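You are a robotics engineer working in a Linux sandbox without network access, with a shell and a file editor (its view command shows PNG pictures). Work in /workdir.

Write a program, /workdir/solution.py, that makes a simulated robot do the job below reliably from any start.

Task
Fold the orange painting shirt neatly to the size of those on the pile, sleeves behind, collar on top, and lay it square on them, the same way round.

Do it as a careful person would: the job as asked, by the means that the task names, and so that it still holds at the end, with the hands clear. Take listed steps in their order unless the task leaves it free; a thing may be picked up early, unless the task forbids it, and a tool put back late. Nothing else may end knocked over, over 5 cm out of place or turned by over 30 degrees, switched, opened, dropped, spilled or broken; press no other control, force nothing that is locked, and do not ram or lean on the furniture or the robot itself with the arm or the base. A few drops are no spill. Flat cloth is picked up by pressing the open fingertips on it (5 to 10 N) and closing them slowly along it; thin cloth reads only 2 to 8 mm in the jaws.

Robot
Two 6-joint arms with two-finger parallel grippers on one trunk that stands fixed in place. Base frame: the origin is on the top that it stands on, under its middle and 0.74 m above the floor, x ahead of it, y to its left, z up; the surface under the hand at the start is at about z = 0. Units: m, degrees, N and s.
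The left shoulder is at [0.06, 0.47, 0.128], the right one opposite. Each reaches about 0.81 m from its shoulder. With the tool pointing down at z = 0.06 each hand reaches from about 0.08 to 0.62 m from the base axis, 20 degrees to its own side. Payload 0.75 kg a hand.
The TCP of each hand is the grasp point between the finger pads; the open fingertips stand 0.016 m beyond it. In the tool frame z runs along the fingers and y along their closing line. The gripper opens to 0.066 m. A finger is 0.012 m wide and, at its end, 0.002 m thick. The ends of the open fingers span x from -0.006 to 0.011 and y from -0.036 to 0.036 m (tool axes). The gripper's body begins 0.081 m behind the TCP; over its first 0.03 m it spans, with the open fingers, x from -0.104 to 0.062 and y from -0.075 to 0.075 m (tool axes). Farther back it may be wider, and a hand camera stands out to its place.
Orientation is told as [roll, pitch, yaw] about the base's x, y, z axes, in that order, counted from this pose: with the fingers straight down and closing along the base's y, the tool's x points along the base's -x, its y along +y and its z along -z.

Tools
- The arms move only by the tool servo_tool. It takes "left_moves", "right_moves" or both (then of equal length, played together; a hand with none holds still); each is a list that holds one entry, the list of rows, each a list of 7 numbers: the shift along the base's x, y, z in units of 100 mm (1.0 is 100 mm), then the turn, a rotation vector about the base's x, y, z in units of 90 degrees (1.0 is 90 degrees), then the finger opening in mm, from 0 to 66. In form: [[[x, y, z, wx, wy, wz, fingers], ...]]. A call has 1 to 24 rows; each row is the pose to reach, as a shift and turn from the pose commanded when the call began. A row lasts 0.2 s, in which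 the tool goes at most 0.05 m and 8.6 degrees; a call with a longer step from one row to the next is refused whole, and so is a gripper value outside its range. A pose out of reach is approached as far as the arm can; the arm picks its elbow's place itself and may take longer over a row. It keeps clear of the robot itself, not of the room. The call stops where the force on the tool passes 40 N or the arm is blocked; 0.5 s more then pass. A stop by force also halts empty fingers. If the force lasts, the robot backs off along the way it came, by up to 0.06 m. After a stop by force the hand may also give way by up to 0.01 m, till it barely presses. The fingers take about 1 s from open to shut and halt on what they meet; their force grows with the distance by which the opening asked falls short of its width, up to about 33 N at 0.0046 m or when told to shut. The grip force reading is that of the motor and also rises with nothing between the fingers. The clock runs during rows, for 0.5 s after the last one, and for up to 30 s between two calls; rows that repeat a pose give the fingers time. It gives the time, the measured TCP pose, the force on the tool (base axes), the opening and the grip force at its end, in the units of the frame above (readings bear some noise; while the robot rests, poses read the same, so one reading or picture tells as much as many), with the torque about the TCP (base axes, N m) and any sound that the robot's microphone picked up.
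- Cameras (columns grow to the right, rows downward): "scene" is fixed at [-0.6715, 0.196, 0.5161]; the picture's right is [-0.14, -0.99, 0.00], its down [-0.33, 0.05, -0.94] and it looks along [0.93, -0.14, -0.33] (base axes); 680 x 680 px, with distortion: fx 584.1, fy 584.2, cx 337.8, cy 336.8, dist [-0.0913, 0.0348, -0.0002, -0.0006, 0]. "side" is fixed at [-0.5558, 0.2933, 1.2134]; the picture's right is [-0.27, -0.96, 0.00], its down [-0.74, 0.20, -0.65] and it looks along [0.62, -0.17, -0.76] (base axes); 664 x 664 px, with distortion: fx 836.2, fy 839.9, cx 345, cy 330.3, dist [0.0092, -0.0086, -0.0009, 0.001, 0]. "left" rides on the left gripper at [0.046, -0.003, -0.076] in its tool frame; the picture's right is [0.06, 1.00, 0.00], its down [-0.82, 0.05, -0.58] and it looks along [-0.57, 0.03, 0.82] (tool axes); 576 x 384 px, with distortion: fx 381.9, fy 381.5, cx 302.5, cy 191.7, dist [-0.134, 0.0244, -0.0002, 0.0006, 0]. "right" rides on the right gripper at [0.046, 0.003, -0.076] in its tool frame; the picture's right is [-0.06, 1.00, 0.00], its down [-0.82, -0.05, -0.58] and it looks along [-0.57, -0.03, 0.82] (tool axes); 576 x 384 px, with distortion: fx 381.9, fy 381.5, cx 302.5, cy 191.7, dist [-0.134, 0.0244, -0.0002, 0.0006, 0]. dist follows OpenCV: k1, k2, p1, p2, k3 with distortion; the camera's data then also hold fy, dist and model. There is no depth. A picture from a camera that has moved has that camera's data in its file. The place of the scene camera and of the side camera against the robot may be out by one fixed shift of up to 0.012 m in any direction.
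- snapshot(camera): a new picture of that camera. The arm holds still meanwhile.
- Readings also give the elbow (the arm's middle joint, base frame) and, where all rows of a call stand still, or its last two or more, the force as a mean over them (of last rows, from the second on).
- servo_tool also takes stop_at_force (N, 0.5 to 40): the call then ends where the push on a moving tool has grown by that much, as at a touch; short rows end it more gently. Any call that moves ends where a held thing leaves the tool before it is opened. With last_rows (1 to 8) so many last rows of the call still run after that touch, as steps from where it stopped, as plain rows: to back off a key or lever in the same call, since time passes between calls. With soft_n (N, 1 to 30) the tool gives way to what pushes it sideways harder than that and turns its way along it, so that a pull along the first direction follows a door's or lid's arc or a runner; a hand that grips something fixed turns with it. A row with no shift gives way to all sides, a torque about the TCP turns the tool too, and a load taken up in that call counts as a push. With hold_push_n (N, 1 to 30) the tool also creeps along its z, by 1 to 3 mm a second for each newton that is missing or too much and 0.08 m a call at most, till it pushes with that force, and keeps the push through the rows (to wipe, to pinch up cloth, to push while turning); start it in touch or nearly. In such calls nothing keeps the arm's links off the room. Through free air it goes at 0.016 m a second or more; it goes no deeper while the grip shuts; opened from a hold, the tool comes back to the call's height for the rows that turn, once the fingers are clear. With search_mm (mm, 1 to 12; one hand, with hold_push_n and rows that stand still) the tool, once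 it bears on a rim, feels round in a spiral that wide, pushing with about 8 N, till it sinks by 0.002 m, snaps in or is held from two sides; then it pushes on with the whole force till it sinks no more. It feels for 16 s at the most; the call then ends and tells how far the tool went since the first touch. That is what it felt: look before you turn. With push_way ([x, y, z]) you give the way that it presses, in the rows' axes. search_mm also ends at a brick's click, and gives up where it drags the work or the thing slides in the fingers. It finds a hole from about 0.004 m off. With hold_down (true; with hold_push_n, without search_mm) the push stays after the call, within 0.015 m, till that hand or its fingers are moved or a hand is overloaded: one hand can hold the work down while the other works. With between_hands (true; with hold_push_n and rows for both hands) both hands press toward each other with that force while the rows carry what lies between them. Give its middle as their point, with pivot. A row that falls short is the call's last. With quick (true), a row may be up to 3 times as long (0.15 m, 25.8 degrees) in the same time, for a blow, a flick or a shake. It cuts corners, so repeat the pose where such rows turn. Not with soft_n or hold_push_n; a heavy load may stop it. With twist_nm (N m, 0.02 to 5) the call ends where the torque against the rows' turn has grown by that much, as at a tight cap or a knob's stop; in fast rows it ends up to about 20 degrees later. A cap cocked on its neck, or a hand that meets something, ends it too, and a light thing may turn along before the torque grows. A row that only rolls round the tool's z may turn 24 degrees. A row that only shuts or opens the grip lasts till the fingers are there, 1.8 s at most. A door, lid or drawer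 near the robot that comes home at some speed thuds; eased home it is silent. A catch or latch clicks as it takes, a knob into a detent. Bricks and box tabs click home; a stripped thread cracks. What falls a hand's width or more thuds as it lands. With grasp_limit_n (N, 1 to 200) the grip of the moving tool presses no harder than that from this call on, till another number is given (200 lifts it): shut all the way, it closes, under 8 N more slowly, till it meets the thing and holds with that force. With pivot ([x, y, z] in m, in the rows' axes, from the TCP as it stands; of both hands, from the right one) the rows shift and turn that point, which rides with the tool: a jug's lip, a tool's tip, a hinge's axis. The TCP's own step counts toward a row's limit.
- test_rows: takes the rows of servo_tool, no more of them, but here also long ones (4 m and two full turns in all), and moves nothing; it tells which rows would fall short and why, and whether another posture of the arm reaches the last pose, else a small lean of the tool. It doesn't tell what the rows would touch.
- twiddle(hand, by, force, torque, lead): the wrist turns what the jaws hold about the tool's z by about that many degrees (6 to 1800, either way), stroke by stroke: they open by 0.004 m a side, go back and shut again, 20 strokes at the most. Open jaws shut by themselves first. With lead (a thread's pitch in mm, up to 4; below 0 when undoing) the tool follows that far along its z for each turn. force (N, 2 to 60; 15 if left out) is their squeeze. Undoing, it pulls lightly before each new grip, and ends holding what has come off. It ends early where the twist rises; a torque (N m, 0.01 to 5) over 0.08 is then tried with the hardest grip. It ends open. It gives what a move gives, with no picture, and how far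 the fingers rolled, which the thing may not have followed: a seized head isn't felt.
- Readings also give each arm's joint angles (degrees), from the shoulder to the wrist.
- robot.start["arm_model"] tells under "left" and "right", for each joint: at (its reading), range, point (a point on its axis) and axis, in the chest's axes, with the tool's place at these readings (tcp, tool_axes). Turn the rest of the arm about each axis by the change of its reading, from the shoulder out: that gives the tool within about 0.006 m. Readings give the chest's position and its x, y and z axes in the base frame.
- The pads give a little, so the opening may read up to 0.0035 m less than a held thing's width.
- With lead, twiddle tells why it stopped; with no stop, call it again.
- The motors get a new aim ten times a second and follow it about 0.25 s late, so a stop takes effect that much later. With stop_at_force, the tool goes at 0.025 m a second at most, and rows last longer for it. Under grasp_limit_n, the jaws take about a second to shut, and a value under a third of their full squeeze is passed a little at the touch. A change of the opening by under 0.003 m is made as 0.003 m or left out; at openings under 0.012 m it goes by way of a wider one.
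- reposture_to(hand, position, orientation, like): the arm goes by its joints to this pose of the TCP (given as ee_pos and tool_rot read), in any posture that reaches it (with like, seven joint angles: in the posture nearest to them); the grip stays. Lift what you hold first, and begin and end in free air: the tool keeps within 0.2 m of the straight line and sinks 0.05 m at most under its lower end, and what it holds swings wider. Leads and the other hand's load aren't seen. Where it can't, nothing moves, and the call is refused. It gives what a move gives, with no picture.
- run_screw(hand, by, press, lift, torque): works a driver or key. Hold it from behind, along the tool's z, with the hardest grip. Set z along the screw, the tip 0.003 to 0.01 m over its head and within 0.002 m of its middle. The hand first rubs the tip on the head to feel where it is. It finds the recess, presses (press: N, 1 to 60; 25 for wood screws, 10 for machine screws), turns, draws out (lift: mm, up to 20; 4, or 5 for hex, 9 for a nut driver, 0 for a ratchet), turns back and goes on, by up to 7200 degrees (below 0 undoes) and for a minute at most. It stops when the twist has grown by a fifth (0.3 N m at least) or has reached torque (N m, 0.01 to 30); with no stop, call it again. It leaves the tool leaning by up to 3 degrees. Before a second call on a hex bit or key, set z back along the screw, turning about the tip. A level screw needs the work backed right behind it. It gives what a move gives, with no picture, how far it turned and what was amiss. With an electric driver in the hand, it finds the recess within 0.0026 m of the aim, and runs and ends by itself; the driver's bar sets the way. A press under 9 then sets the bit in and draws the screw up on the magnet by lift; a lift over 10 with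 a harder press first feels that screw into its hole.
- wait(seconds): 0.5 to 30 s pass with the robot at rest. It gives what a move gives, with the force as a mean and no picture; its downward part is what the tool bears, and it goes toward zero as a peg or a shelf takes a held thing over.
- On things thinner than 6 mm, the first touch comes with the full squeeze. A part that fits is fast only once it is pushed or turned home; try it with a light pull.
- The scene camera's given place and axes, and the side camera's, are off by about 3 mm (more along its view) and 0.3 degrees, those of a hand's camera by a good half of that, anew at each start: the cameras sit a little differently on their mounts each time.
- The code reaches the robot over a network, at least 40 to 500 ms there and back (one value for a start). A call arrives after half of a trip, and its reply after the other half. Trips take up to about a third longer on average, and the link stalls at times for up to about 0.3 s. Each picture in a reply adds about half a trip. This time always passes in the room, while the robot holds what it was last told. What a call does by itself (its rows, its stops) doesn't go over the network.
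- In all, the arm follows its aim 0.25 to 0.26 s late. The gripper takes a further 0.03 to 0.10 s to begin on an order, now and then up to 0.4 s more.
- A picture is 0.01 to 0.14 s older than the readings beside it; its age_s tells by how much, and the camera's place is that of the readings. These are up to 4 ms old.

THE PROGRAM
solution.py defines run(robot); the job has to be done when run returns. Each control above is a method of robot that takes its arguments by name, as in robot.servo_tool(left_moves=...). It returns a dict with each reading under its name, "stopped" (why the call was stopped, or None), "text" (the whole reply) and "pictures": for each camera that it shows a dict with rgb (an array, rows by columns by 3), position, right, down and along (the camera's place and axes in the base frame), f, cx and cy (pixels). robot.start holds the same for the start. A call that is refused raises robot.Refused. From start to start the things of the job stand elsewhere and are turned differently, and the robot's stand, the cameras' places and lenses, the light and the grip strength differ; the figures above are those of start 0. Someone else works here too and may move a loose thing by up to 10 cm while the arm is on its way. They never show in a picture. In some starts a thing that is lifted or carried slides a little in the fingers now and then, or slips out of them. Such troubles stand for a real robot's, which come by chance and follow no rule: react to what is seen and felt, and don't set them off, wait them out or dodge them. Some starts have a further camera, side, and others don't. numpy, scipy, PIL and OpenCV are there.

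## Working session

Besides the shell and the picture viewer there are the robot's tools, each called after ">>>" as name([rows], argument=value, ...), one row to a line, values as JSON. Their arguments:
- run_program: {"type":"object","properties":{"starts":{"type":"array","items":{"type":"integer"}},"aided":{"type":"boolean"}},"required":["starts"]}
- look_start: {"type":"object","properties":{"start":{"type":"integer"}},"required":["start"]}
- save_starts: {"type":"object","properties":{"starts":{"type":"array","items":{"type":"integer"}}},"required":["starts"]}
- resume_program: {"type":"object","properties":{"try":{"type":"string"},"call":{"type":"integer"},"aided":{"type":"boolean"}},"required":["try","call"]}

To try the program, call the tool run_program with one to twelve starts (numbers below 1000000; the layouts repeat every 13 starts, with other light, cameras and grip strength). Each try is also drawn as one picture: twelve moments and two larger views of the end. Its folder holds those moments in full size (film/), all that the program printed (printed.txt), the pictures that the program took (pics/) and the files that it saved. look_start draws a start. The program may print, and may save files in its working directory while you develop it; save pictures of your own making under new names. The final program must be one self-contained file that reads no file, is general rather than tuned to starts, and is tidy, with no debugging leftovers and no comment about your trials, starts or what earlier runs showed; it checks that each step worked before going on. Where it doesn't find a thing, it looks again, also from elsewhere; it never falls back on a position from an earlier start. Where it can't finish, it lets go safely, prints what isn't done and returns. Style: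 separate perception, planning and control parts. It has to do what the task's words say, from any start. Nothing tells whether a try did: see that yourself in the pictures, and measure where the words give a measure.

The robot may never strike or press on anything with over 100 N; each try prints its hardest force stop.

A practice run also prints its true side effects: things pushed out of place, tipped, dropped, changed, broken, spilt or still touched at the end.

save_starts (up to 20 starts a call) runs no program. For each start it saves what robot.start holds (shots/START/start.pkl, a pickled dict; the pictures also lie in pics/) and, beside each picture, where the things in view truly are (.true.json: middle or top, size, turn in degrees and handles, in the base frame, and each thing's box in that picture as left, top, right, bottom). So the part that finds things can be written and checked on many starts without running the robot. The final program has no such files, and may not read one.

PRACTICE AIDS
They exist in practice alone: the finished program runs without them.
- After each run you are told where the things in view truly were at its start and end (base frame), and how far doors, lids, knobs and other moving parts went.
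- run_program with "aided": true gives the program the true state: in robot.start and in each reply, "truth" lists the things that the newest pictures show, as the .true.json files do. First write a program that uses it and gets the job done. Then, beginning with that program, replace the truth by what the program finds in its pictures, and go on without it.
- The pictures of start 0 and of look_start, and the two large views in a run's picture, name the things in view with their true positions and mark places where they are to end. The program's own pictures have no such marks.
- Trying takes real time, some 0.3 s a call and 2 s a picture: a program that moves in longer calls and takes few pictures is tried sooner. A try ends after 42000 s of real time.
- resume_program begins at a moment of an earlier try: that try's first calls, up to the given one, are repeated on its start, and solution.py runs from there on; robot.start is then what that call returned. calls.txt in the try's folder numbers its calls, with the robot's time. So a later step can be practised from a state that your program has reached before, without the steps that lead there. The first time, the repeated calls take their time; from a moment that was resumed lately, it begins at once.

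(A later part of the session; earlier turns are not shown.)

View /workdir/v/a.png

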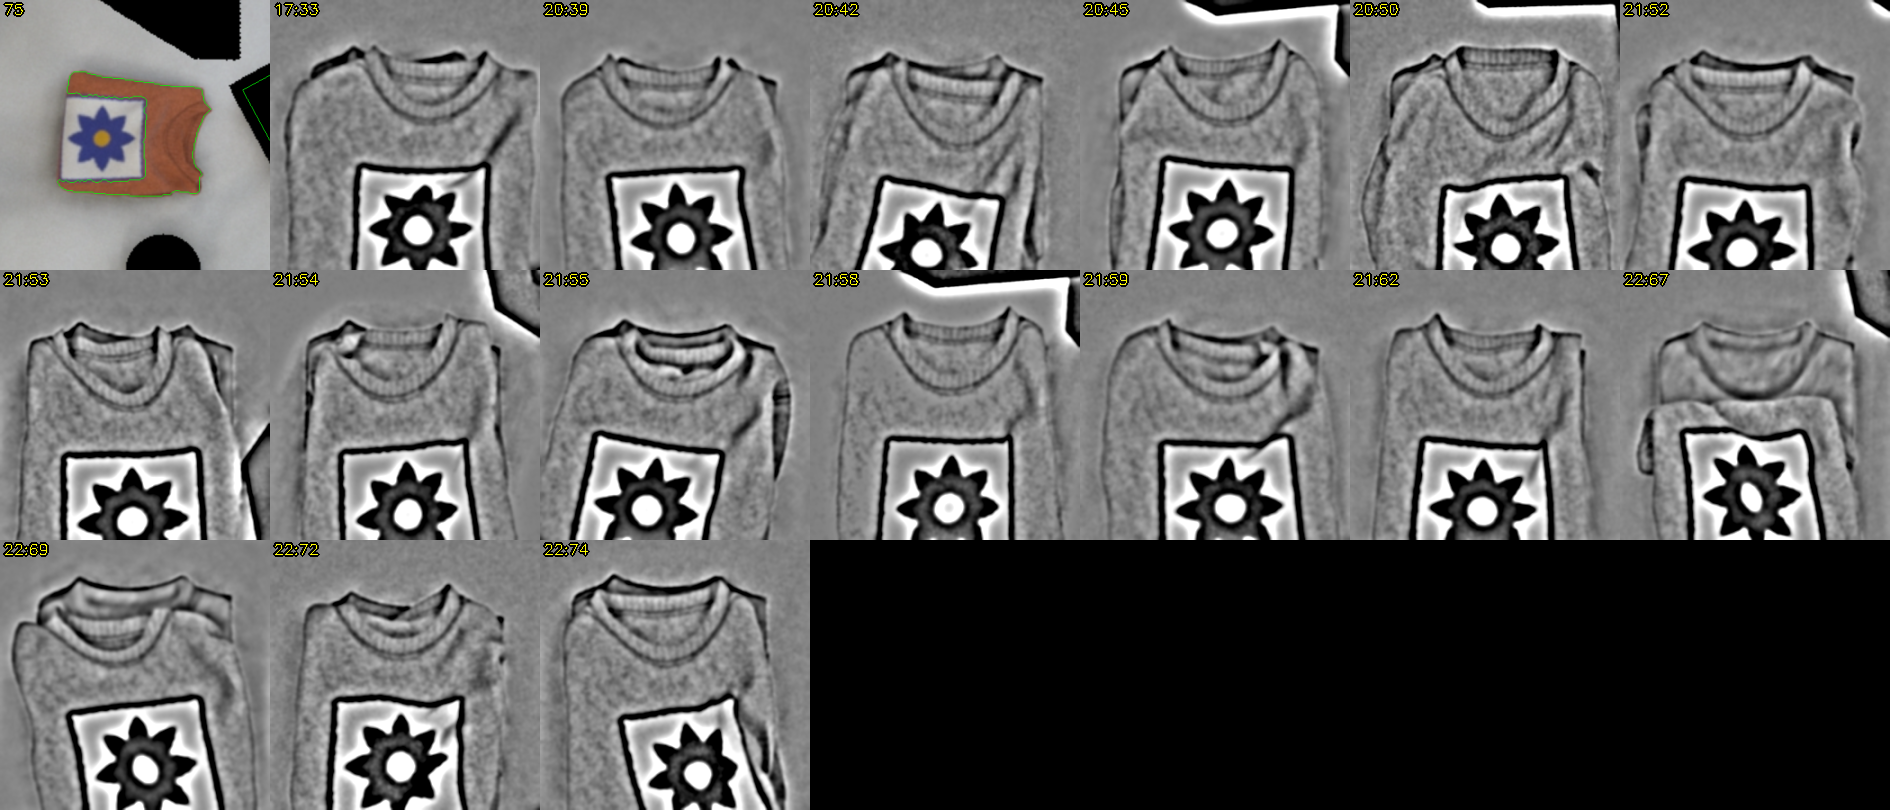

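```bash
cd /workdir; wc -l src/*; cat src/00_geometry.py src/10_seeing.py src/12_bench.py
```

```text
   202 src/00_geometry.py
   189 src/10_seeing.py
   125 src/12_bench.py
   329 src/14_shirt.py
   261 src/20_reach.py
   312 src/25_moves.py
   137 src/27_folds.py
   203 src/30_control.py
   258 src/40_job.py
  2016 total
"""Spread out a crumpled T-shirt, fold it like those on the pile and lay it on them."""
import contextlib
import copy
import itertools

import cv2
import numpy as np
from scipy import ndimage
from scipy.optimize import least_squares
from scipy.spatial import cKDTree
from scipy.spatial.transform import Rotation

# ======================================================================================
# Geometry: the arms and the cameras (metres and radians, base frame)
# ======================================================================================

HANDS = ("left", "right")
OTHER = {"left": "right", "right": "left"}
SIDE = {"left": 1.0, "right": -1.0}
SHOULDER = {hand: np.array([0.06, 0.47 * SIDE[hand], 0.1279]) for hand in HANDS}
UPPER_ARM, FOREARM, TOOL_LENGTH = 0.30594, 0.3, 0.1998
ELBOW_CRANK = np.radians(11.31)
# The wrist is kept bent one way, so that no path crosses its singular, straight posture.
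JOINT_MIN = np.radians([-60, -98, 22, -160, 12, -167])
JOINT_MAX = np.radians([150, 67, 168, 160, 121, 167])
TOOL_DOWN = np.diag([-1.0, 1.0, -1.0])
FINGERTIP = 0.016
MAST_FOOT, ARM_FOOT = 0.052, 0.108
# Balls (x, y, z, radius in the tool frame) that cover the gripper.
GRIPPER_BALLS = np.array([
    [0, 0, -0.01, 0.015], [0, 0, -0.05, 0.03], [0, 0.05, -0.097, 0.028], [0, -0.05, -0.097, 0.028],
    [-0.078, 0, -0.11, 0.038], [0.044, 0, -0.088, 0.022], [0, 0, -0.14, 0.042], [0, 0, -0.2, 0.042]])
BALL_RADII = np.r_[GRIPPER_BALLS[:, 3], 0.035, 0.035, 0.035, 0.05]
OPEN_HAND_RADII = np.r_[0.042, 0.055, BALL_RADII[2:]]
UP = np.array([0.0, 0.0, 1.0])


class Trouble(Exception):
    """A step could not be done."""


def norm(v):
    return np.linalg.norm(v, axis=-1)


def unit(v):
    return v / np.maximum(norm(v), 1e-9)[..., None]


def heading(angle):
    return np.stack([np.cos(angle), np.sin(angle)], -1)


def bearing(v):
    return np.arctan2(v[..., 1], v[..., 0])


def across(v):
    """The plane vector turned a quarter to the left."""
    return np.stack([-v[..., 1], v[..., 0]], -1)


def wrap(angle, period=2 * np.pi):
    return (angle + period / 2) % period - period / 2


def at_height(xy, z):
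    x, y, z = np.broadcast_arrays(np.asarray(xy)[..., 0], np.asarray(xy)[..., 1], z)
    return np.stack([x, y, z], -1).astype(float)


class Frame:
    """A place and a heading on the table, or an array of such."""

    def __init__(self, origin, angle):
        self.origin, self.angle = np.asarray(origin, float), np.asarray(angle, float)
        self.ahead = heading(self.angle)

    def turned(self, local):
        local = np.asarray(local, float)
        return local[..., :1] * self.ahead + local[..., 1:] * across(self.ahead)

    def to_table(self, local):
        return self.origin + self.turned(local)

    def to_local(self, xy):
        x, y = np.moveaxis(xy - self.origin, -1, 0)
        cos, sin = np.moveaxis(self.ahead, -1, 0)
        return np.stack([x * cos + y * sin, y * cos - x * sin], -1)

    def beyond(self, xy):
        """How far points lie ahead of the line that runs across the heading."""
        return self.to_local(xy)[..., 0]

    def mirror(self, xy):
        return xy - 2 * self.beyond(xy)[..., None] * self.ahead


def turn(axis, angle):
    """Rotation matrices about a coordinate axis (0, 1 or 2)."""
    angle = np.asarray(angle, float)
    i, j = (axis + 1) % 3, (axis + 2) % 3
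    matrix = np.zeros(angle.shape + (3, 3))
    matrix[..., axis, axis] = 1
    matrix[..., i, i] = matrix[..., j, j] = np.cos(angle)
    matrix[..., j, i] = np.sin(angle)
    matrix[..., i, j] = -np.sin(angle)
    return matrix


def turn_between(start, end):
    return Rotation.from_matrix(end @ np.swapaxes(start, -1, -2)).as_rotvec()


def arm_chain(hand, q):
    """Elbow, TCP and tool axes at the joint angles q."""
    sense = -SIDE[hand]
    swing = turn(2, sense * q[..., 0])
    elbow = SHOULDER[hand] + UPPER_ARM * (swing @ turn(1, q[..., 1] + ELBOW_CRANK))[..., 2]
    forearm = swing @ turn(1, q[..., 1] + q[..., 2])
    axes = forearm @ turn(2, sense * q[..., 3]) @ turn(1, q[..., 4]) @ turn(2, sense * q[..., 5])
    return elbow, elbow + FOREARM * forearm[..., 2] + TOOL_LENGTH * axes[..., 2], axes


def tool_pose(hand, q):
    return arm_chain(hand, q)[1:]


def joints_for(hand, tcp, axes):
    """Joint angles for tool poses, and whether the arm can take them."""
    sense = -SIDE[hand]
    wrist = tcp - TOOL_LENGTH * axes[..., 2] - SHOULDER[hand]
    span = np.maximum(norm(wrist), 1e-3)
    bend = np.arccos(np.clip((span ** 2 - UPPER_ARM ** 2 - FOREARM ** 2) / (2 * UPPER_ARM * FOREARM), -1, 1))
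    rise = np.arccos(np.clip((span ** 2 + UPPER_ARM ** 2 - FOREARM ** 2) / (2 * UPPER_ARM * span), -1, 1))
    upper = np.arctan2(norm(wrist[..., :2]), wrist[..., 2]) - rise
    swing = bearing(wrist)
    rest = np.swapaxes(turn(2, swing) @ turn(1, upper + bend), -1, -2) @ axes
    q = np.stack([sense * swing, upper - ELBOW_CRANK, bend + ELBOW_CRANK,
                  sense * np.arctan2(rest[..., 1, 2], rest[..., 0, 2]),
                  np.arccos(np.clip(rest[..., 2, 2], -1, 1)),
                  sense * np.arctan2(rest[..., 2, 1], -rest[..., 2, 0])], -1)
    return q, np.all((q > JOINT_MIN) & (q < JOINT_MAX), -1)


def tool_axes(yaw, lean):
    """Fingers that close level, across the heading yaw, and point down, tilted toward it by lean."""
    return turn(2, yaw) @ turn(1, np.pi - np.asarray(lean))


def arm_balls(hand, q):
    """Centres of the balls that cover the gripper and the forearm."""
    elbow, tcp, axes = arm_chain(hand, q)
    gripper = tcp[..., None, :] + GRIPPER_BALLS[:, :3] @ np.swapaxes(axes, -1, -2)
    wrist = gripper[..., -1:, :]
    forearm = wrist + (elbow[..., None, :] - wrist) * np.array([0.22, 0.45, 0.7, 1.0])[:, None]
    return np.concatenate([gripper, forearm], -2)


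def gap_between_arms(left_q, right_q):
    left, right = arm_balls("left", left_q), arm_balls("right", right_q)
    gaps = norm(left[..., :, None, :] - right[..., None, :, :]) - OPEN_HAND_RADII[:, None] - OPEN_HAND_RADII
    return gaps.min((-1, -2))


class View:
    """A picture from the camera on a hand whose joints read so, with the camera's place and lens."""

    def __init__(self, picture, hand, joints):
        self.rgb = np.ascontiguousarray(picture["rgb"], np.uint8)
        self.position = np.asarray(picture["position"], float)
        self.axes = np.column_stack([picture["right"], picture["down"], picture["along"]])
        self.focal = np.array([picture["f"], picture.get("fy", picture["f"])])
        self.centre = np.array([picture["cx"], picture["cy"]])
        self.distortion = np.asarray(picture.get("dist", np.zeros(5)), float)
        tcp, axes = tool_pose(hand, joints)
        self.hand, self.joints = hand, joints
        self.mount = axes.T @ (self.position - tcp), axes.T @ self.axes

    def correct(self, errors):
        """Move the camera to where it is with these errors of six joints and of its mount's turn."""
        tcp, axes = tool_pose(self.hand, self.joints + errors[:6])
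        self.position = tcp + axes @ self.mount[0]
        self.axes = axes @ cv2.Rodrigues(errors[6:9].copy())[0] @ self.mount[1]

    def project(self, points):
        local = (points - self.position) @ self.axes
        depth = np.maximum(local[..., 2], 1e-3)
        x, y = local[..., 0] / depth, local[..., 1] / depth
        k1, k2, p1, p2, k3 = self.distortion
        r2 = x * x + y * y
        gain = 1 + r2 * (k1 + r2 * (k2 + r2 * k3))
        bent = np.stack([x * gain + 2 * p1 * x * y + p2 * (r2 + 2 * x * x),
                         y * gain + 2 * p2 * x * y + p1 * (r2 + 2 * y * y)], -1)
        return np.where((r2 < 1.6)[..., None], bent * self.focal + self.centre, -1e4)

    def sample(self, points, image=None):
        """The picture (or an image of its size) at a grid of points; black where they are out of view."""
        pixels = self.project(points).astype(np.float32)
        return cv2.remap(self.rgb if image is None else image, pixels, None, cv2.INTER_LINEAR)


# ======================================================================================
# Perception: colours, the map of the table and the calibration of the arms
# ======================================================================================

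CELL = 0.002
MAP_ORIGIN = np.array([-0.26, -0.66])
MAP_SHAPE = (490, 660)
MAP_XY = MAP_ORIGIN + CELL * np.stack(np.indices(MAP_SHAPE), -1)


def to_cells(xy):
    return (np.asarray(xy)[..., :2] - MAP_ORIGIN) / CELL


def read_map(layer, xy):
    cells = to_cells(xy)
    return ndimage.map_coordinates(layer, cells.reshape(-1, 2).T, order=1, mode="nearest").reshape(cells.shape[:-1])


def polygon_mask(polygon):
    mask = np.zeros(MAP_SHAPE, np.uint8)
    cv2.fillPoly(mask, [np.rint(to_cells(polygon)[:, ::-1] * 8).astype(np.int32)], 1, shift=3)
    return mask > 0


def depth_inside(mask):
    """How far each cell lies inside the mask; below zero outside it."""
    inside = cv2.distanceTransform(mask.astype(np.uint8), cv2.DIST_L2, 5)
    outside = cv2.distanceTransform((~mask).astype(np.uint8), cv2.DIST_L2, 5)
    return CELL * np.where(mask, inside - 0.5, 0.5 - outside)


def disc(radius):
    return cv2.getStructuringElement(cv2.MORPH_ELLIPSE, (2 * radius + 1, 2 * radius + 1))


def morph(mask, operation, radius):
    return cv2.morphologyEx(mask.astype(np.uint8), operation, disc(radius)) > 0


def blobs(mask, least):
    """The connected parts of a mask that have at least so many cells, the largest first."""
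    _, labels, stats, _ = cv2.connectedComponentsWithStats(mask.astype(np.uint8))
    sizes = stats[1:, cv2.CC_STAT_AREA]
    return [labels == i + 1 for i in np.argsort(-sizes) if sizes[i] >= least]


def outline(mask):
    contours, _ = cv2.findContours(mask.astype(np.uint8), cv2.RETR_EXTERNAL, cv2.CHAIN_APPROX_NONE)
    return MAP_ORIGIN + CELL * max(contours, key=len)[:, 0, ::-1]


def hull(points):
    """The convex hull, counter-clockwise."""
    return cv2.convexHull(np.float32(points))[:, 0].astype(float)


def box(low, high):
    return np.array([[low[0], low[1]], [high[0], low[1]], [high[0], high[1]], [low[0], high[1]]])


def lattice(low, high, step):
    return np.stack(np.meshgrid(*[np.arange(a, b + step / 2, step) for a, b in zip(low, high)], indexing="ij"), -1)


def around(polygon, step):
    """Points all round a polygon, at most step apart."""
    return np.concatenate([np.linspace(a, b, int(np.ceil(norm(b - a) / step)), endpoint=False)
                           for a, b in zip(polygon, np.roll(polygon, -1, 0))])


class WhiteBalance:
    """Takes a camera's colour cast out of its pictures, going by the white table."""

    def __init__(self):
        self.casts = []

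    def apply(self, view):
        colours = view.sample(at_height(lattice([0.1, -0.5], [0.38, 0.5], 0.01), 0)).reshape(-1, 3).astype(float)
        colours = colours[colours.min(1) > 20]
        if len(colours) > 300:
            colours = colours[colours[:, 1] >= np.percentile(colours[:, 1], 60)]
            self.casts.append(np.median(colours / colours[:, 1:2], 0))
        if self.casts:
            view.rgb = np.clip(view.rgb / np.median(self.casts, 0), 0, 255).astype(np.uint8)


def is_orange(rgb):
    hue, saturation, value = cv2.split(cv2.cvtColor(rgb, cv2.COLOR_RGB2HSV))
    return ((hue < 14) | (hue > 176)) & (saturation > 80) & (value > 42)


def is_blue(rgb):
    red, green, blue = cv2.split(rgb.astype(np.float32))
    return (blue > 1.36 * green + 6) & (blue > 1.15 * red) & (blue > 70)


def clear_of_fingers(view):
    """Where the picture is not covered by the open fingers of its own hand (255), with a rim of zeros."""
    mask = np.zeros(view.rgb.shape[:2], np.uint8)
    mask[3:-3, 3:-3] = 255
    for finger in ([(0, 124), (184, 85), (190, 130), (92, 384), (0, 384)],
                   [(576, 145), (428, 100), (417, 144), (494, 384), (576, 384)]):
        corners = np.array(finger)
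        if view.hand == "right":
            corners[:, 0] = 606 - corners[:, 0]
            corners[corners[:, 0] == 30] += (-30, 9)
        cv2.fillPoly(mask, [corners.astype(np.int32)], 0)
    return mask


def find_flower(view, height, near=None):
    """The middle of the largest whole flower print on the plane at that height, or None."""
    rgb = view.sample(at_height(MAP_XY, height))
    for petals in blobs(is_blue(rgb), 300):
        heart = ndimage.binary_fill_holes(petals) & ~petals
        warmth = np.clip(rgb[..., 0].astype(float) - rgb[..., 2], 0, None)[heart]
        if petals.sum() > 3500 or (warmth > 40).sum() < 12:
            continue
        middle = np.average(MAP_XY[heart], axis=0, weights=warmth)
        if norm(middle - MAP_XY[petals].mean(0)) < 0.012 and (near is None or norm(middle - near) < 0.16):
            return middle
    return None


def print_marks(views, flower):
    """Three marks on the pile's print, and their pixels in each hand view that shows it."""
    half, step = 85, 0.001
    offsets = step * (np.stack(np.indices((2 * half + 1, 2 * half + 1))[::-1], -1) - half)
    patches = []
    for view in views:
        middle = find_flower(view, flower[2], flower[:2])
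        if middle is not None:
            points = at_height(middle + offsets, flower[2])
            shade = cv2.GaussianBlur(np.log(view.sample(points)[..., 1].astype(np.float32) + 5), (0, 0), 1.5)
            clear = (view.sample(points, clear_of_fingers(view)) == 255).astype(np.uint8)
            patches.append((unit(view.position - flower)[2] + clear[30:-30, 30:-30].mean(), view, middle, shade, clear))
    marks = np.array([[0, 0], [45, 0], [0, 45]])
    sightings = []
    if patches:
        template = max(patches, key=lambda patch: patch[0])[3][half - 44:half + 45, half - 44:half + 45].copy()
    for _, view, middle, shade, clear in patches:
        warp = np.float32([[1, 0, half - 44], [0, 1, half - 44]])
        try:
            match, warp = cv2.findTransformECC(template, shade, warp, cv2.MOTION_AFFINE, (3, 60, 1e-5), clear, 3)
        except cv2.error:
            continue
        if match > 0.9:
            found = (marks + 44) @ warp[:, :2].T + warp[:, 2] - half
            sightings.append((view, view.project(at_height(middle + step * found, flower[2]))))
    return at_height(step * marks, 0), sightings


def fit_joint_errors(views, flower):
    """The errors of the joint readings that make all views of the pile's print agree.

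    Gives the errors by hand, the print's place, and the views that agree with it.
    """
    spread = np.radians([1.0, 0.8, 0.6, 2.5, 2.0, 3.0, 0.15, 0.15, 0.15])
    values = np.zeros(27)

    def errors_of(values):
        return {"left": values[:9] * spread, "right": values[9:18] * spread}

    def misses(values):
        errors, shifts = errors_of(values), values[18:].reshape(3, 3)
        points = flower + 0.05 * shifts[0] + marks + 0.004 * shifts * [[0], [1], [1]]
        for view, _ in sightings:
            view.correct(errors[view.hand])
        return np.array([view.project(points) - pixels for view, pixels in sightings])

    def residuals(values):
        miss = misses(values)
        return np.r_[miss[:, 0].ravel() / 0.6, (miss[:, 1:] - miss[:, :1]).ravel() / 0.5, values]

    for _ in range(2):
        marks, sightings = print_marks(views, flower)
        if len(sightings) < 4:
            return errors_of(values), flower, []
        values[18:] = 0
        values = least_squares(residuals, values, max_nfev=6).x
        values = least_squares(residuals, values, loss="cauchy", f_scale=3, max_nfev=25).x
        agreeing = [view for (view, _), miss in zip(sightings, misses(values)) if norm(miss[0]) < 2.5]
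        flower = flower + 0.05 * values[18:21]
        for view in views:
            view.correct(errors_of(values)[view.hand])
    return errors_of(values), flower, agreeing


# ======================================================================================
# Perception: the pile and the table
# ======================================================================================

USUAL_PILE_HEIGHT = 0.036
FLOWER_TO_COLLAR = 0.18
# The rounded rear end and sides of a shirt on the pile reach this much farther than they are seen to from above.
ROUND_END, ROUND_SIDES = 0.013, 0.004
TABLE_HALF_WIDTH = 0.55


def find_chest(view, height, near=None):
    """The frame of a folded shirt's top (from its flower toward its collar), or None."""
    flower = find_flower(view, height, near)
    if flower is None:
        return None
    angles = np.radians(np.arange(0, 360, 2.5))
    rings = at_height(flower + np.arange(0.028, 0.042, 0.001)[:, None, None] * heading(angles), height)
    if view.sample(rings, clear_of_fingers(view)).min() < 255:
        return None
    petal = np.angle(-(view.sample(rings)[..., 1] * np.exp(8j * angles)).sum()) / 8
    frames = [Frame(flower, wrap(petal + i * np.pi / 4)) for i in range(8)]
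    shoulders = lattice([0.075, -0.065], [0.14, 0.065], 0.005)
    shares = [is_orange(view.sample(at_height(frame.to_table(shoulders), height))).mean() for frame in frames]
    return frames[np.argmax(shares)] if max(shares) > 0.85 else None


def measure_top(view, chest, height):
    """How far a folded shirt reaches behind its flower and how wide it is; None unless it is seen whole."""
    local = lattice([-0.12, -0.15], [0.22, 0.15], CELL)
    points = at_height(chest.to_table(local), height)
    cloth = blobs(is_orange(view.sample(points)), 1)[0]
    clear = view.sample(points, clear_of_fingers(view)) == 255
    if not ndimage.binary_erosion(clear, iterations=2)[cloth].all():
        return None
    band = cloth[np.abs(local[:, 0, 0] - 0.1) < 0.03]
    width = 2 * CELL * min(np.median(half.sum(1)) for half in np.array_split(band, 2, axis=1))
    return ROUND_END - np.percentile(local[cloth][:, 0], 0.3), ROUND_SIDES + width


class Pile:
    """The folded shirts. Their frame lies at the top one's flower and heads toward its collar."""

    def __init__(self, frame, height, tail, width):
        self.frame, self.height, self.tail, self.width = frame, height, tail, width
        self.length = tail + FLOWER_TO_COLLAR

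    def corners(self, margin=0.0):
        half = self.width / 2 + margin
        return self.frame.to_table(box([-self.tail - margin, -half], [FLOWER_TO_COLLAR + margin, half]))

    def distance(self, xy):
        middle = [(FLOWER_TO_COLLAR - self.tail) / 2, 0]
        excess = np.abs(self.frame.to_local(xy) - middle) - [self.length / 2, self.width / 2]
        return norm(np.maximum(excess, 0)) + np.minimum(excess.max(-1), 0)

    def shadow(self, view, height):
        """The cells of the plane at that height which the pile covers or hides from the camera."""
        corners, camera = self.corners(0.014), view.position
        cast = camera[:2] + (corners - camera[:2]) * (camera[2] - height) / (camera[2] - self.height)
        return polygon_mask(hull(np.vstack([corners, cast])))


def find_pile(views, height, near=None):
    """The pile, placed by the view that looks most steeply down on it, or None."""
    found = []
    for view in views:
        chest = find_chest(view, height, near)
        size = chest and measure_top(view, chest, height)
        if size and 0.02 < size[0] < 0.1 and 0.14 < size[1] < 0.25:
            found.append((unit(view.position - at_height(chest.origin, height))[2], chest, size))
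    if not found:
        return None
    _, chest, _ = max(found, key=lambda entry: entry[0])
    return Pile(chest, height, *np.percentile([size for _, _, size in found], 25, axis=0))


def find_table_ends(views):
    """The x of the table's back and front ends, each with whether a wall may stand there."""
    steps, counts, falls = (np.zeros(MAP_SHAPE[0]) for _ in range(3))
    points, rows = at_height(MAP_XY, 0), MAP_XY[:, 0, 0]
    for view in views:
        rgb = view.sample(points)
        usable = (view.sample(points, clear_of_fingers(view)) == 255) & ~is_orange(rgb)
        usable &= (unit(view.position - points)[..., 2] > 0.5) & (np.abs(MAP_XY[..., 1]) < 0.4)
        usable = morph(usable, cv2.MORPH_ERODE, 10)
        shade = cv2.blur(np.log(rgb.mean(-1) + 8), (9, 1))
        steps += (usable & (np.ptp([np.roll(shade, i, 0) for i in range(-3, 4)], axis=0) > 0.1)).sum(1)
        falls += (usable & (np.abs(np.roll(shade, 8, 0) - np.roll(shade, -8, 0)) > 0.5)).sum(1)
        counts += usable.sum(1)
    steps, falls = steps / (counts + 10), falls / (counts + 10)
    ends = []
    for outward in (np.nonzero(rows < -0.02)[0][::-1], np.nonzero(rows > 0.3)[0]):
        edge = outward[steps[outward] > 0.6]
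        if len(edge):
            edge = edge[np.abs(edge - edge[0]) <= 8]
            ends.append((rows[edge].mean(), falls[edge].mean() < 0.5))
        else:
            ends.append((rows[[outward[0], *outward[counts[outward] > 30]][-1]], True))
    return ends


class Bench:
    """The table with the pile. The folder is the hand on the free half, the stacker the one beside the pile."""

    def __init__(self, pile, ends):
        self.pile = pile
        (self.back, wall_behind), (self.front, wall_ahead) = ends
        self.walls = self.back - (0 if wall_behind else 0.2), self.front + (0 if wall_ahead else 0.25)
        self.folder = "left" if pile.corners().mean(0)[1] < 0 else "right"
        self.stacker = OTHER[self.folder]
        self.side = SIDE[self.folder]

    def on_table(self, xy):
        """How far points lie inside the table's rim."""
        x, y = np.moveaxis(xy, -1, 0)
        return np.minimum(np.minimum(x - self.back, self.front - x), TABLE_HALF_WIDTH - np.abs(y))

    def clearance(self, xy):
        """How far points are from what stands on the table or beside it."""
        return np.min([norm(xy) - MAST_FOOT, self.pile.distance(xy) - 0.012,
                       xy[..., 0] - self.walls[0], self.walls[1] - xy[..., 0],
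                       *[norm(xy - SHOULDER[hand][:2]) - ARM_FOOT for hand in HANDS]], 0)
```

```bash
cd /workdir; cat src/14_shirt.py
```

```text
# ======================================================================================
# Perception: the shirt
# ======================================================================================

# The flat pattern: along from the middle of the hem toward the collar, and across.
HEM_CORNER, ARMPIT, CUFF_LOW, CUFF_TOP, SHOULDER_SEAM, COLLAR_TIP, NAPE = np.array(
    [[0, 0.155], [0.256, 0.157], [0.244, 0.197], [0.33, 0.251], [0.395, 0.136], [0.44, 0.052], [0.427, 0]])
HALF_PATTERN = np.array([HEM_CORNER, ARMPIT, CUFF_LOW, CUFF_TOP, SHOULDER_SEAM, [0.428, 0.064], COLLAR_TIP,
                         [0.429, 0.035]])
PATTERN = np.vstack([HALF_PATTERN, NAPE, HALF_PATTERN[::-1] * [1, -1]])
PATTERN_RIM = around(PATTERN, 0.02)
PATTERN_DEPTH = depth_inside(polygon_mask(PATTERN)) - CELL / 2
# The rounded edge of a fold lies this far inside the line about which the cloth is mirrored.
FOLD_LOSS = 0.006
# Freshly folded, the shirt is about this high, and its flower lies at this place of the pattern.
PACKET_HEIGHT, FLOWER = 0.036, np.array([0.27, 0])
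# It gets this much shorter as it is carried and laid down.
SETTLING = 0.008
# The hands that carry the collar over the strip see its hem from this far back.
HEM_VIEW = 0.115


class Sight:
    """The shirt's silhouette on a level plane, each cell from the camera that sees it best."""

    def __init__(self, bench, height):
        self.bench, self.height = bench, height
        self.views = []
        self.rgb = np.zeros(MAP_SHAPE + (3,), np.uint8)
        self.quality = np.zeros(MAP_SHAPE)
        self.ground = (bench.on_table(MAP_XY) > 0.004) & (bench.clearance(MAP_XY) > 0.004)
        self.cloth = self.depth = self.outline = self.petals = self.unknown = self.leeway = self.rim = None

    def add(self, view):
        points = at_height(MAP_XY, self.height)
        rgb = view.sample(points)
        robot = morph(~(is_orange(rgb) | is_blue(rgb)) & (rgb.max(-1) < 88), cv2.MORPH_OPEN, 3)
        clear = (view.sample(points, clear_of_fingers(view)) == 255) & ~morph(robot, cv2.MORPH_DILATE, 3)
        quality = (clear & ~self.bench.pile.shadow(view, self.height)) * unit(view.position - points)[..., 2]
        better = (quality > np.maximum(self.quality, 0.5)) & self.ground
        self.rgb[better], self.quality[better] = rgb[better], quality[better]
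        self.views.append(view)
        self.trace_cloth()

    def trace_cloth(self):
        blue = is_blue(self.rgb)
        parts = blobs(morph(morph(is_orange(self.rgb) | blue, cv2.MORPH_CLOSE, 2), cv2.MORPH_OPEN, 1), 150)
        parts = [part for part in parts if blue[part].mean() < 0.5]
        if parts:
            self.cloth = ndimage.binary_fill_holes(parts[0])
            self.depth, self.outline = depth_inside(self.cloth), outline(self.cloth)
            self.petals = morph(blue, cv2.MORPH_OPEN, 2) & polygon_mask(hull(self.outline))
            self.unknown = ((self.quality == 0) | (depth_inside(self.petals) > -0.042)) & ~self.cloth
            may_hide = self.depth > np.where(self.bench.on_table(MAP_XY) > 0.004, -0.025, -0.1)
            self.leeway = depth_inside(self.cloth | (self.unknown & may_hide))
            rim = self.outline[::3]
            known = read_map(depth_inside(self.unknown), rim) < -0.006
            self.rim = rim[known] if known.sum() > 10 else rim

    def gaps(self):
        """The cells that have still to be looked at."""
        wanted = (self.quality < 0.8) & self.ground & (self.bench.clearance(MAP_XY) > 0.02)
        if self.cloth is not None:
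            wanted &= (self.depth > -0.012) & ((self.depth < 0.02) | (self.quality == 0))
        return morph(wanted, cv2.MORPH_OPEN, 2)

    def share(self):
        """The silhouette's area against that of the flat shirt."""
        return 0.0 if self.cloth is None else self.cloth.sum() / (PATTERN_DEPTH > -CELL / 2).sum()

    def shows_print(self):
        return self.petals.sum() > 120

    def corners(self):
        """The points of the outline that stick out: their indices, and how sharp they are (0.5 if square)."""
        window = disc(14).astype(np.float32)
        filled = cv2.filter2D(self.cloth.astype(np.float32), -1, window / window.sum())
        sharpness = ndimage.gaussian_filter1d(1 - 2 * read_map(filled, self.outline), 1.5, mode="wrap")
        peaks = (sharpness == ndimage.maximum_filter1d(sharpness, 21, mode="wrap")) & (sharpness > 0.08)
        peaks[np.argmax(sharpness)] = True
        return np.nonzero(peaks)[0], sharpness[peaks]

    def ranked_corners(self, merit):
        """The corners, those first that are sharp, clear of the pile and of high merit (a function of their places)."""
        indices, sharpness = self.corners()
        corners = self.outline[indices]
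        return corners[np.argsort(2 * (self.bench.pile.distance(corners) < 0.035) - merit(corners) - 0.06 * sharpness)]

    def stitches(self):
        """For each point of the outline, how clearly (0 to 1) the dark line of a hem runs along it."""
        rim = ndimage.gaussian_filter1d(self.outline, 2, axis=0, mode="wrap")
        inward = across(unit(ndimage.gaussian_filter1d(self.outline, 3, axis=0, order=1, mode="wrap")))
        points = rim[:, None] + np.linspace(0.006, 0.022, 17)[:, None] * inward[:, None]
        shade = ndimage.gaussian_filter1d(read_map(np.log(self.rgb[..., 0] + 5.0), points), 3, axis=0, mode="wrap")
        groove = np.minimum(shade[:, :-8], shade[:, 8:]) - shade[:, 4:-4]
        return np.clip((groove.max(1) - 0.02) / 0.05, 0, 1)

    def grip_at(self, corner):
        """Where to pinch a corner: a frame just inside it that heads out of the cloth."""
        middle = MAP_XY[self.cloth & (norm(MAP_XY - corner) < 0.03)].mean(0)
        return Frame(middle, bearing(corner - middle))

    def bite(self, point, outward, depth):
        """The place on a line through the point that lies so deep inside the cloth's edge; farther in where the
        fingers would have no room at the edge."""
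        line = point + np.arange(0.025, -0.1, -0.001)[:, None] * outward
        fit = (read_map(self.depth, line + depth * outward) > 0) & (self.bench.on_table(line) > 0.014 + depth)
        fit &= norm(line + 0.01 * outward) > MAST_FOOT + 0.019 + depth
        return line[np.argmax(fit)] if fit.any() else point

    def corner_near(self, expected, outward):
        """The point of the silhouette that stands for a corner expected there."""
        return self.outline[np.argmax((self.outline - expected) @ outward - 0.5 * norm(self.outline - expected))]


class Lie:
    """How the shirt lies: the pattern's frame, its stretch and shear, and the lines (frames that head out of
    the cloth) about which parts of it are folded over."""

    def __init__(self, frame, folds=(), strain=(0, 0, 0)):
        self.frame, self.folds, self.strain = frame, list(folds), np.asarray(strain, float)
        self.warp = np.array([[1 + strain[0], 0], [strain[2], 1 + strain[1]]])

    def place(self, pattern_points):
        """Where points of the pattern would lie without the folds."""
        return self.frame.to_table(np.asarray(pattern_points) @ self.warp)

    def in_pattern(self, xy):
        return self.frame.to_local(xy) @ np.linalg.inv(self.warp)

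    def flat_depth(self, xy):
        return read_map(PATTERN_DEPTH, self.in_pattern(xy))

    def depth(self, xy):
        """How far points lie inside the silhouette that the shirt has if it lies so."""
        depth = np.max([self.flat_depth(xy)] + [self.flat_depth(fold.mirror(xy)) for fold in self.folds], 0)
        for fold in self.folds:
            depth = np.minimum(depth, -fold.beyond(xy) - FOLD_LOSS)
        return depth

    def lack(self, sight, pattern_points=PATTERN_RIM):
        """How far points of the pattern fall outside the cloth that is seen."""
        xy = self.place(pattern_points)
        for fold in self.folds:
            beyond = fold.beyond(xy)
            xy = xy - (beyond + np.maximum(np.abs(beyond), FOLD_LOSS))[..., None] * fold.ahead
        return np.maximum(-read_map(sight.leeway, xy), 0)

    def misfit(self, sight, stride=1):
        """The mean distance between the two silhouettes."""
        return sum(np.minimum(np.abs(misses), 0.03).mean(-1)
                   for misses in (self.depth(sight.rim[::2 * stride]), self.lack(sight, PATTERN_RIM[::stride])))

    def refined(self, sight):
        """The lie near this one that fits the silhouette best."""
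        def varied(change):
            folds = [Frame(fold.to_table([shift, 0]), fold.angle + 4 * swing)
                     for fold, (shift, swing) in zip(self.folds, change[6:].reshape(-1, 2))]
            return Lie(Frame(self.frame.origin + change[:2], self.frame.angle + 4 * change[2]), folds, 4 * change[3:6])

        def residuals(change):
            lie = varied(change)
            misses = np.r_[lie.depth(sight.rim), lie.lack(sight)]
            return np.r_[misses / np.hypot(1, misses / 0.005) ** 0.7, [0.8, 0.8, 0.3] * lie.strain, 0.2 * change]

        start = np.r_[0, 0, 0, self.strain / 4, np.zeros(2 * len(self.folds))]
        return varied(least_squares(residuals, start, x_scale=0.01, max_nfev=30).x)


class Flank:
    """A guess at one side of the shirt: two corners of the outline as its hem corner and the top of its cuff.

    sign tells on which side of the pattern it lies; the doubt is small if the cloth between and beside the corners
    is shaped and stitched as a side seam and a sleeve are.
    """

    def __init__(self, sight, stitches, hem, cuff, sign, hem_sharpness):
        def stray(anchor, pattern_anchor, *stations):
            line = np.concatenate([np.linspace(a, b, 8) for a, b in zip(stations, stations[1:])])
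            points = Frame(anchor, angle + swings[:, None]).to_table((line - pattern_anchor) * [1, sign])
            return np.minimum(np.abs(read_map(sight.depth, points)), 0.03).mean(1)

        def stitched(index, first, last):
            return stitches.take(index + sign * np.arange(first, last), mode="wrap").mean()

        self.hem, self.cuff, self.sign = sight.outline[hem], sight.outline[cuff], sign
        chord, swings = (CUFF_TOP - HEM_CORNER) * [1, sign], np.radians(np.arange(-30, 31, 3))
        angle = bearing(self.cuff - self.hem) - bearing(chord)
        seam = stray(self.hem, HEM_CORNER, HEM_CORNER, ARMPIT - [0.04, 0]) + 0.01 * np.abs(swings)
        sleeve = (stray(self.cuff, CUFF_TOP, CUFF_TOP, CUFF_LOW, ARMPIT, ARMPIT - [0.04, 0])
                  + stray(self.cuff, CUFF_TOP, CUFF_TOP, SHOULDER_SEAM) + 0.02 * np.abs(swings))
        self.body = Frame(self.hem, angle + swings[np.argmin(seam)])
        self.sleeve = Frame(self.cuff, angle + swings[np.argmin(sleeve)])
        self.doubt = (seam.min() + sleeve.min() + 0.15 * abs(norm(self.cuff - self.hem) - 0.335)
                      + 0.01 * (1 - stitched(cuff, 3, 33)) + 0.006 * stitched(cuff, -50, -5)
                      + 0.009 * stitched(hem, -90, -5) + 0.02 * max(0.4 - hem_sharpness, 0))


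def find_flanks(sight):
    """All guesses at a side of the shirt, the likeliest first."""
    stitches, corners = sight.stitches(), list(zip(*sight.corners()))
    return sorted((Flank(sight, stitches, hem, cuff, sign, sharpness)
                   for (hem, sharpness), (cuff, _), sign in itertools.product(corners, corners, (1, -1))
                   if 0.24 < norm(sight.outline[hem] - sight.outline[cuff]) < 0.39), key=lambda flank: flank.doubt)


def fit_flat(sight):
    """The flat lie that explains the silhouette best."""
    angles = np.radians(np.arange(0, 360, 5))
    origins = Frame(MAP_XY[sight.cloth].mean(0), angles).to_table([-0.22, 0])
    misfits = Lie(Frame(origins[:, None], angles[:, None])).misfit(sight)
    return min((Lie(Frame(origins[i], angles[i])).refined(sight) for i in np.argsort(misfits)[:4]),
               key=lambda lie: lie.misfit(sight))


def is_flat(sight, lie, ease=0.0):
    """Whether the shirt's body lies as the pattern does, whatever the sleeves do; ease (m) widens the limits."""
    lanes, lack = np.abs(PATTERN_RIM[:, 1]), lie.lack(sight)
    body, excess = lack[lanes < ARMPIT[1] + 0.003], np.maximum(-lie.depth(sight.rim), 0)
    return (body.mean() + excess.mean() < 0.0044 + ease / 2 and max(body.max(), excess.max()) < 0.03 + 2 * ease
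            and lack[lanes < 0.11].max() < 0.015 + ease and np.abs(lie.strain).max() < 0.07)


class Oblong:
    """The box round a silhouette with two straight sides. Its frame lies at its rear end and heads along its middle
    to the tips of the collar; the bulge tells how far anything sticks out at its sides or rear."""

    def __init__(self, sight, angle):
        self.sight, self.frame = sight, Frame(MAP_XY[sight.cloth].mean(0), angle)
        for _ in range(3):
            along = self.frame.beyond(sight.outline)
            stations = np.linspace(along.min() + 0.02, along.max() - 0.055, 61)
            apart = sight.bench.pile.distance(self.places(stations[:, None], np.linspace(-0.1, 0.1, 7))).min(1)
            stations = stations[apart >= min(0.025, np.percentile(apart, 75))]
            right, left = self.limits(stations, 1)
            self.width = np.median(left - right)
            plain = np.argsort(np.abs(left - right - self.width))[:3 * len(stations) // 4]
            slope, offset = np.polyfit(stations[plain], (left + right)[plain] / 2, 1)
            self.frame = Frame(self.frame.to_table([0, offset]), self.frame.angle + np.arctan(slope))
        lanes = np.linspace(0.02, 0.08, 31) * [[1], [-1]]
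        rear = np.percentile(self.limits(lanes[:, -10:])[0], 30)
        self.frame = Frame(self.frame.to_table([rear, 0]), self.frame.angle)
        front = self.limits(lanes)[1]
        self.tips = np.column_stack([front.max(1), lanes[[0, 1], front.argmax(1)]])
        self.length, self.collar_lane = self.tips.mean(0)
        local = self.frame.to_local(sight.outline)
        self.bulge = max(np.abs(local[:, 1]).max() - self.width / 2, -local[:, 0].min())

    def limits(self, offsets, axis=0):
        """Where the cloth begins and ends on lines that run along an axis of the frame, at these offsets from it."""
        steps = np.arange(-0.3, 0.5, 0.001)
        local = np.stack(np.broadcast_arrays(steps, np.asarray(offsets)[..., None]), -1)
        inside = read_map(self.sight.depth, self.frame.to_table(np.roll(local, axis, -1))) > 0
        return steps[inside.argmax(-1)], steps[::-1][inside[..., ::-1].argmax(-1)]

    def lanes(self, station, inset):
        """Two offsets from the middle that lie so far inside the cloth's sides at a station."""
        return np.array(self.limits(station, 1)) + [inset, -inset]

    def places(self, stations, lanes):
        return self.frame.to_table(np.stack(np.broadcast_arrays(stations, lanes), -1))

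    def corners(self):
        return box([0, -self.width / 2], [self.length, self.width / 2])


def find_hem(views, pile, expected):
    """The frame of a strip that lies about as expected, from pictures of its hem end; None if that is not clear."""
    xy = expected.to_table(lattice([-0.08, -0.17], [HEM_VIEW - 0.045, 0.17], CELL))
    cloth = np.any([is_orange(view.sample(at_height(xy, 0.008))) for view in views], 0) & (pile.distance(xy) > 0.01)
    cloth = morph(cloth, cv2.MORPH_OPEN, 2)
    lanes = np.nonzero(cloth[:-10].any(0))[0]
    if len(lanes) < 40:
        return None
    ends = expected.to_local(xy[cloth.argmax(0)[lanes], lanes])
    ends = ends[np.abs(ends[:, 0] - np.median(ends[:, 0])) < 0.025][6:-6]
    if len(ends) < 25:
        return None
    hem = Frame(expected.to_table(ends.mean(0)), expected.angle - np.arctan(np.polyfit(*ends.T[::-1], 1)[0]))
    local = hem.to_local(xy[cloth])
    right, left = np.percentile(local[local[:, 0] < 0.03, 1], [1, 99])
    if abs(left - right - pile.width + 0.02) > 0.04 or abs(hem.angle - expected.angle) > 0.45:
        return None
    middle = hem.to_table([-CELL / 2, (left + right) / 2])
    swing = -expected.to_local(middle)[1] / pile.length
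    return Frame(middle, (hem.angle + expected.angle + swing) / 2)


class Packet(Oblong):
    """The folded shirt, made from a strip that had its collar in a certain lane.

    The skew tells how far its upper half lies to the left of the lower one, the stray how far its collar ends from
    where the chest says it should. Where the gap to the pile is too small to see the collar's tips, the chest stands
    in for them.
    """

    def __init__(self, sight, chest, strip_lane):
        super().__init__(sight, chest.angle)
        self.chest, self.strip_lane = chest, strip_lane
        neckline = chest.to_table(np.vstack([COLLAR_TIP * [[1, 1], [1, -1]], NAPE]) - FLOWER)
        self.gap = sight.bench.pile.distance(neckline).min()
        expected = self.frame.to_local(neckline[:2])
        if self.gap < 0.02:
            self.tips, self.length = expected, expected[:, 0].mean()
        self.collar_lane = (self.tips[:, 1].mean() + expected[:, 1].mean()) / 2
        self.stray = max(np.abs(self.tips - expected)[:, 0].max(), -read_map(sight.leeway, neckline[2]))
        self.skew = 2 * (self.collar_lane + strip_lane)

    def is_sound(self, pile, ease):
        """Whether it is neat, apart from how its halves lie on each other."""
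        return (-0.021 - ease < self.width - pile.width < 0.021 + ease + abs(self.skew) / 4
                and self.bulge < 0.012 + ease and self.stray < 0.017 + ease)

    def is_square(self, pile, ease):
        return (abs(self.length - SETTLING - pile.length) < 0.016 + ease and abs(self.skew) < 0.026 + 2 * ease
                and abs(self.collar_lane) < 0.016 + ease)

    def frame_with(self, chest):
        """Where the packet lies if its chest is seen there."""
        return Frame(chest.to_table(self.chest.to_local(self.frame.origin)),
                     self.frame.angle + chest.angle - self.chest.angle)


def overhang(view, pile):
    """How far cloth reaches beyond the pile's edges."""
    cloth = morph(is_orange(view.sample(at_height(MAP_XY, pile.height + PACKET_HEIGHT / 2))), cv2.MORPH_OPEN, 1)
    return pile.distance(outline(blobs(cloth, 1)[0])).max()
```

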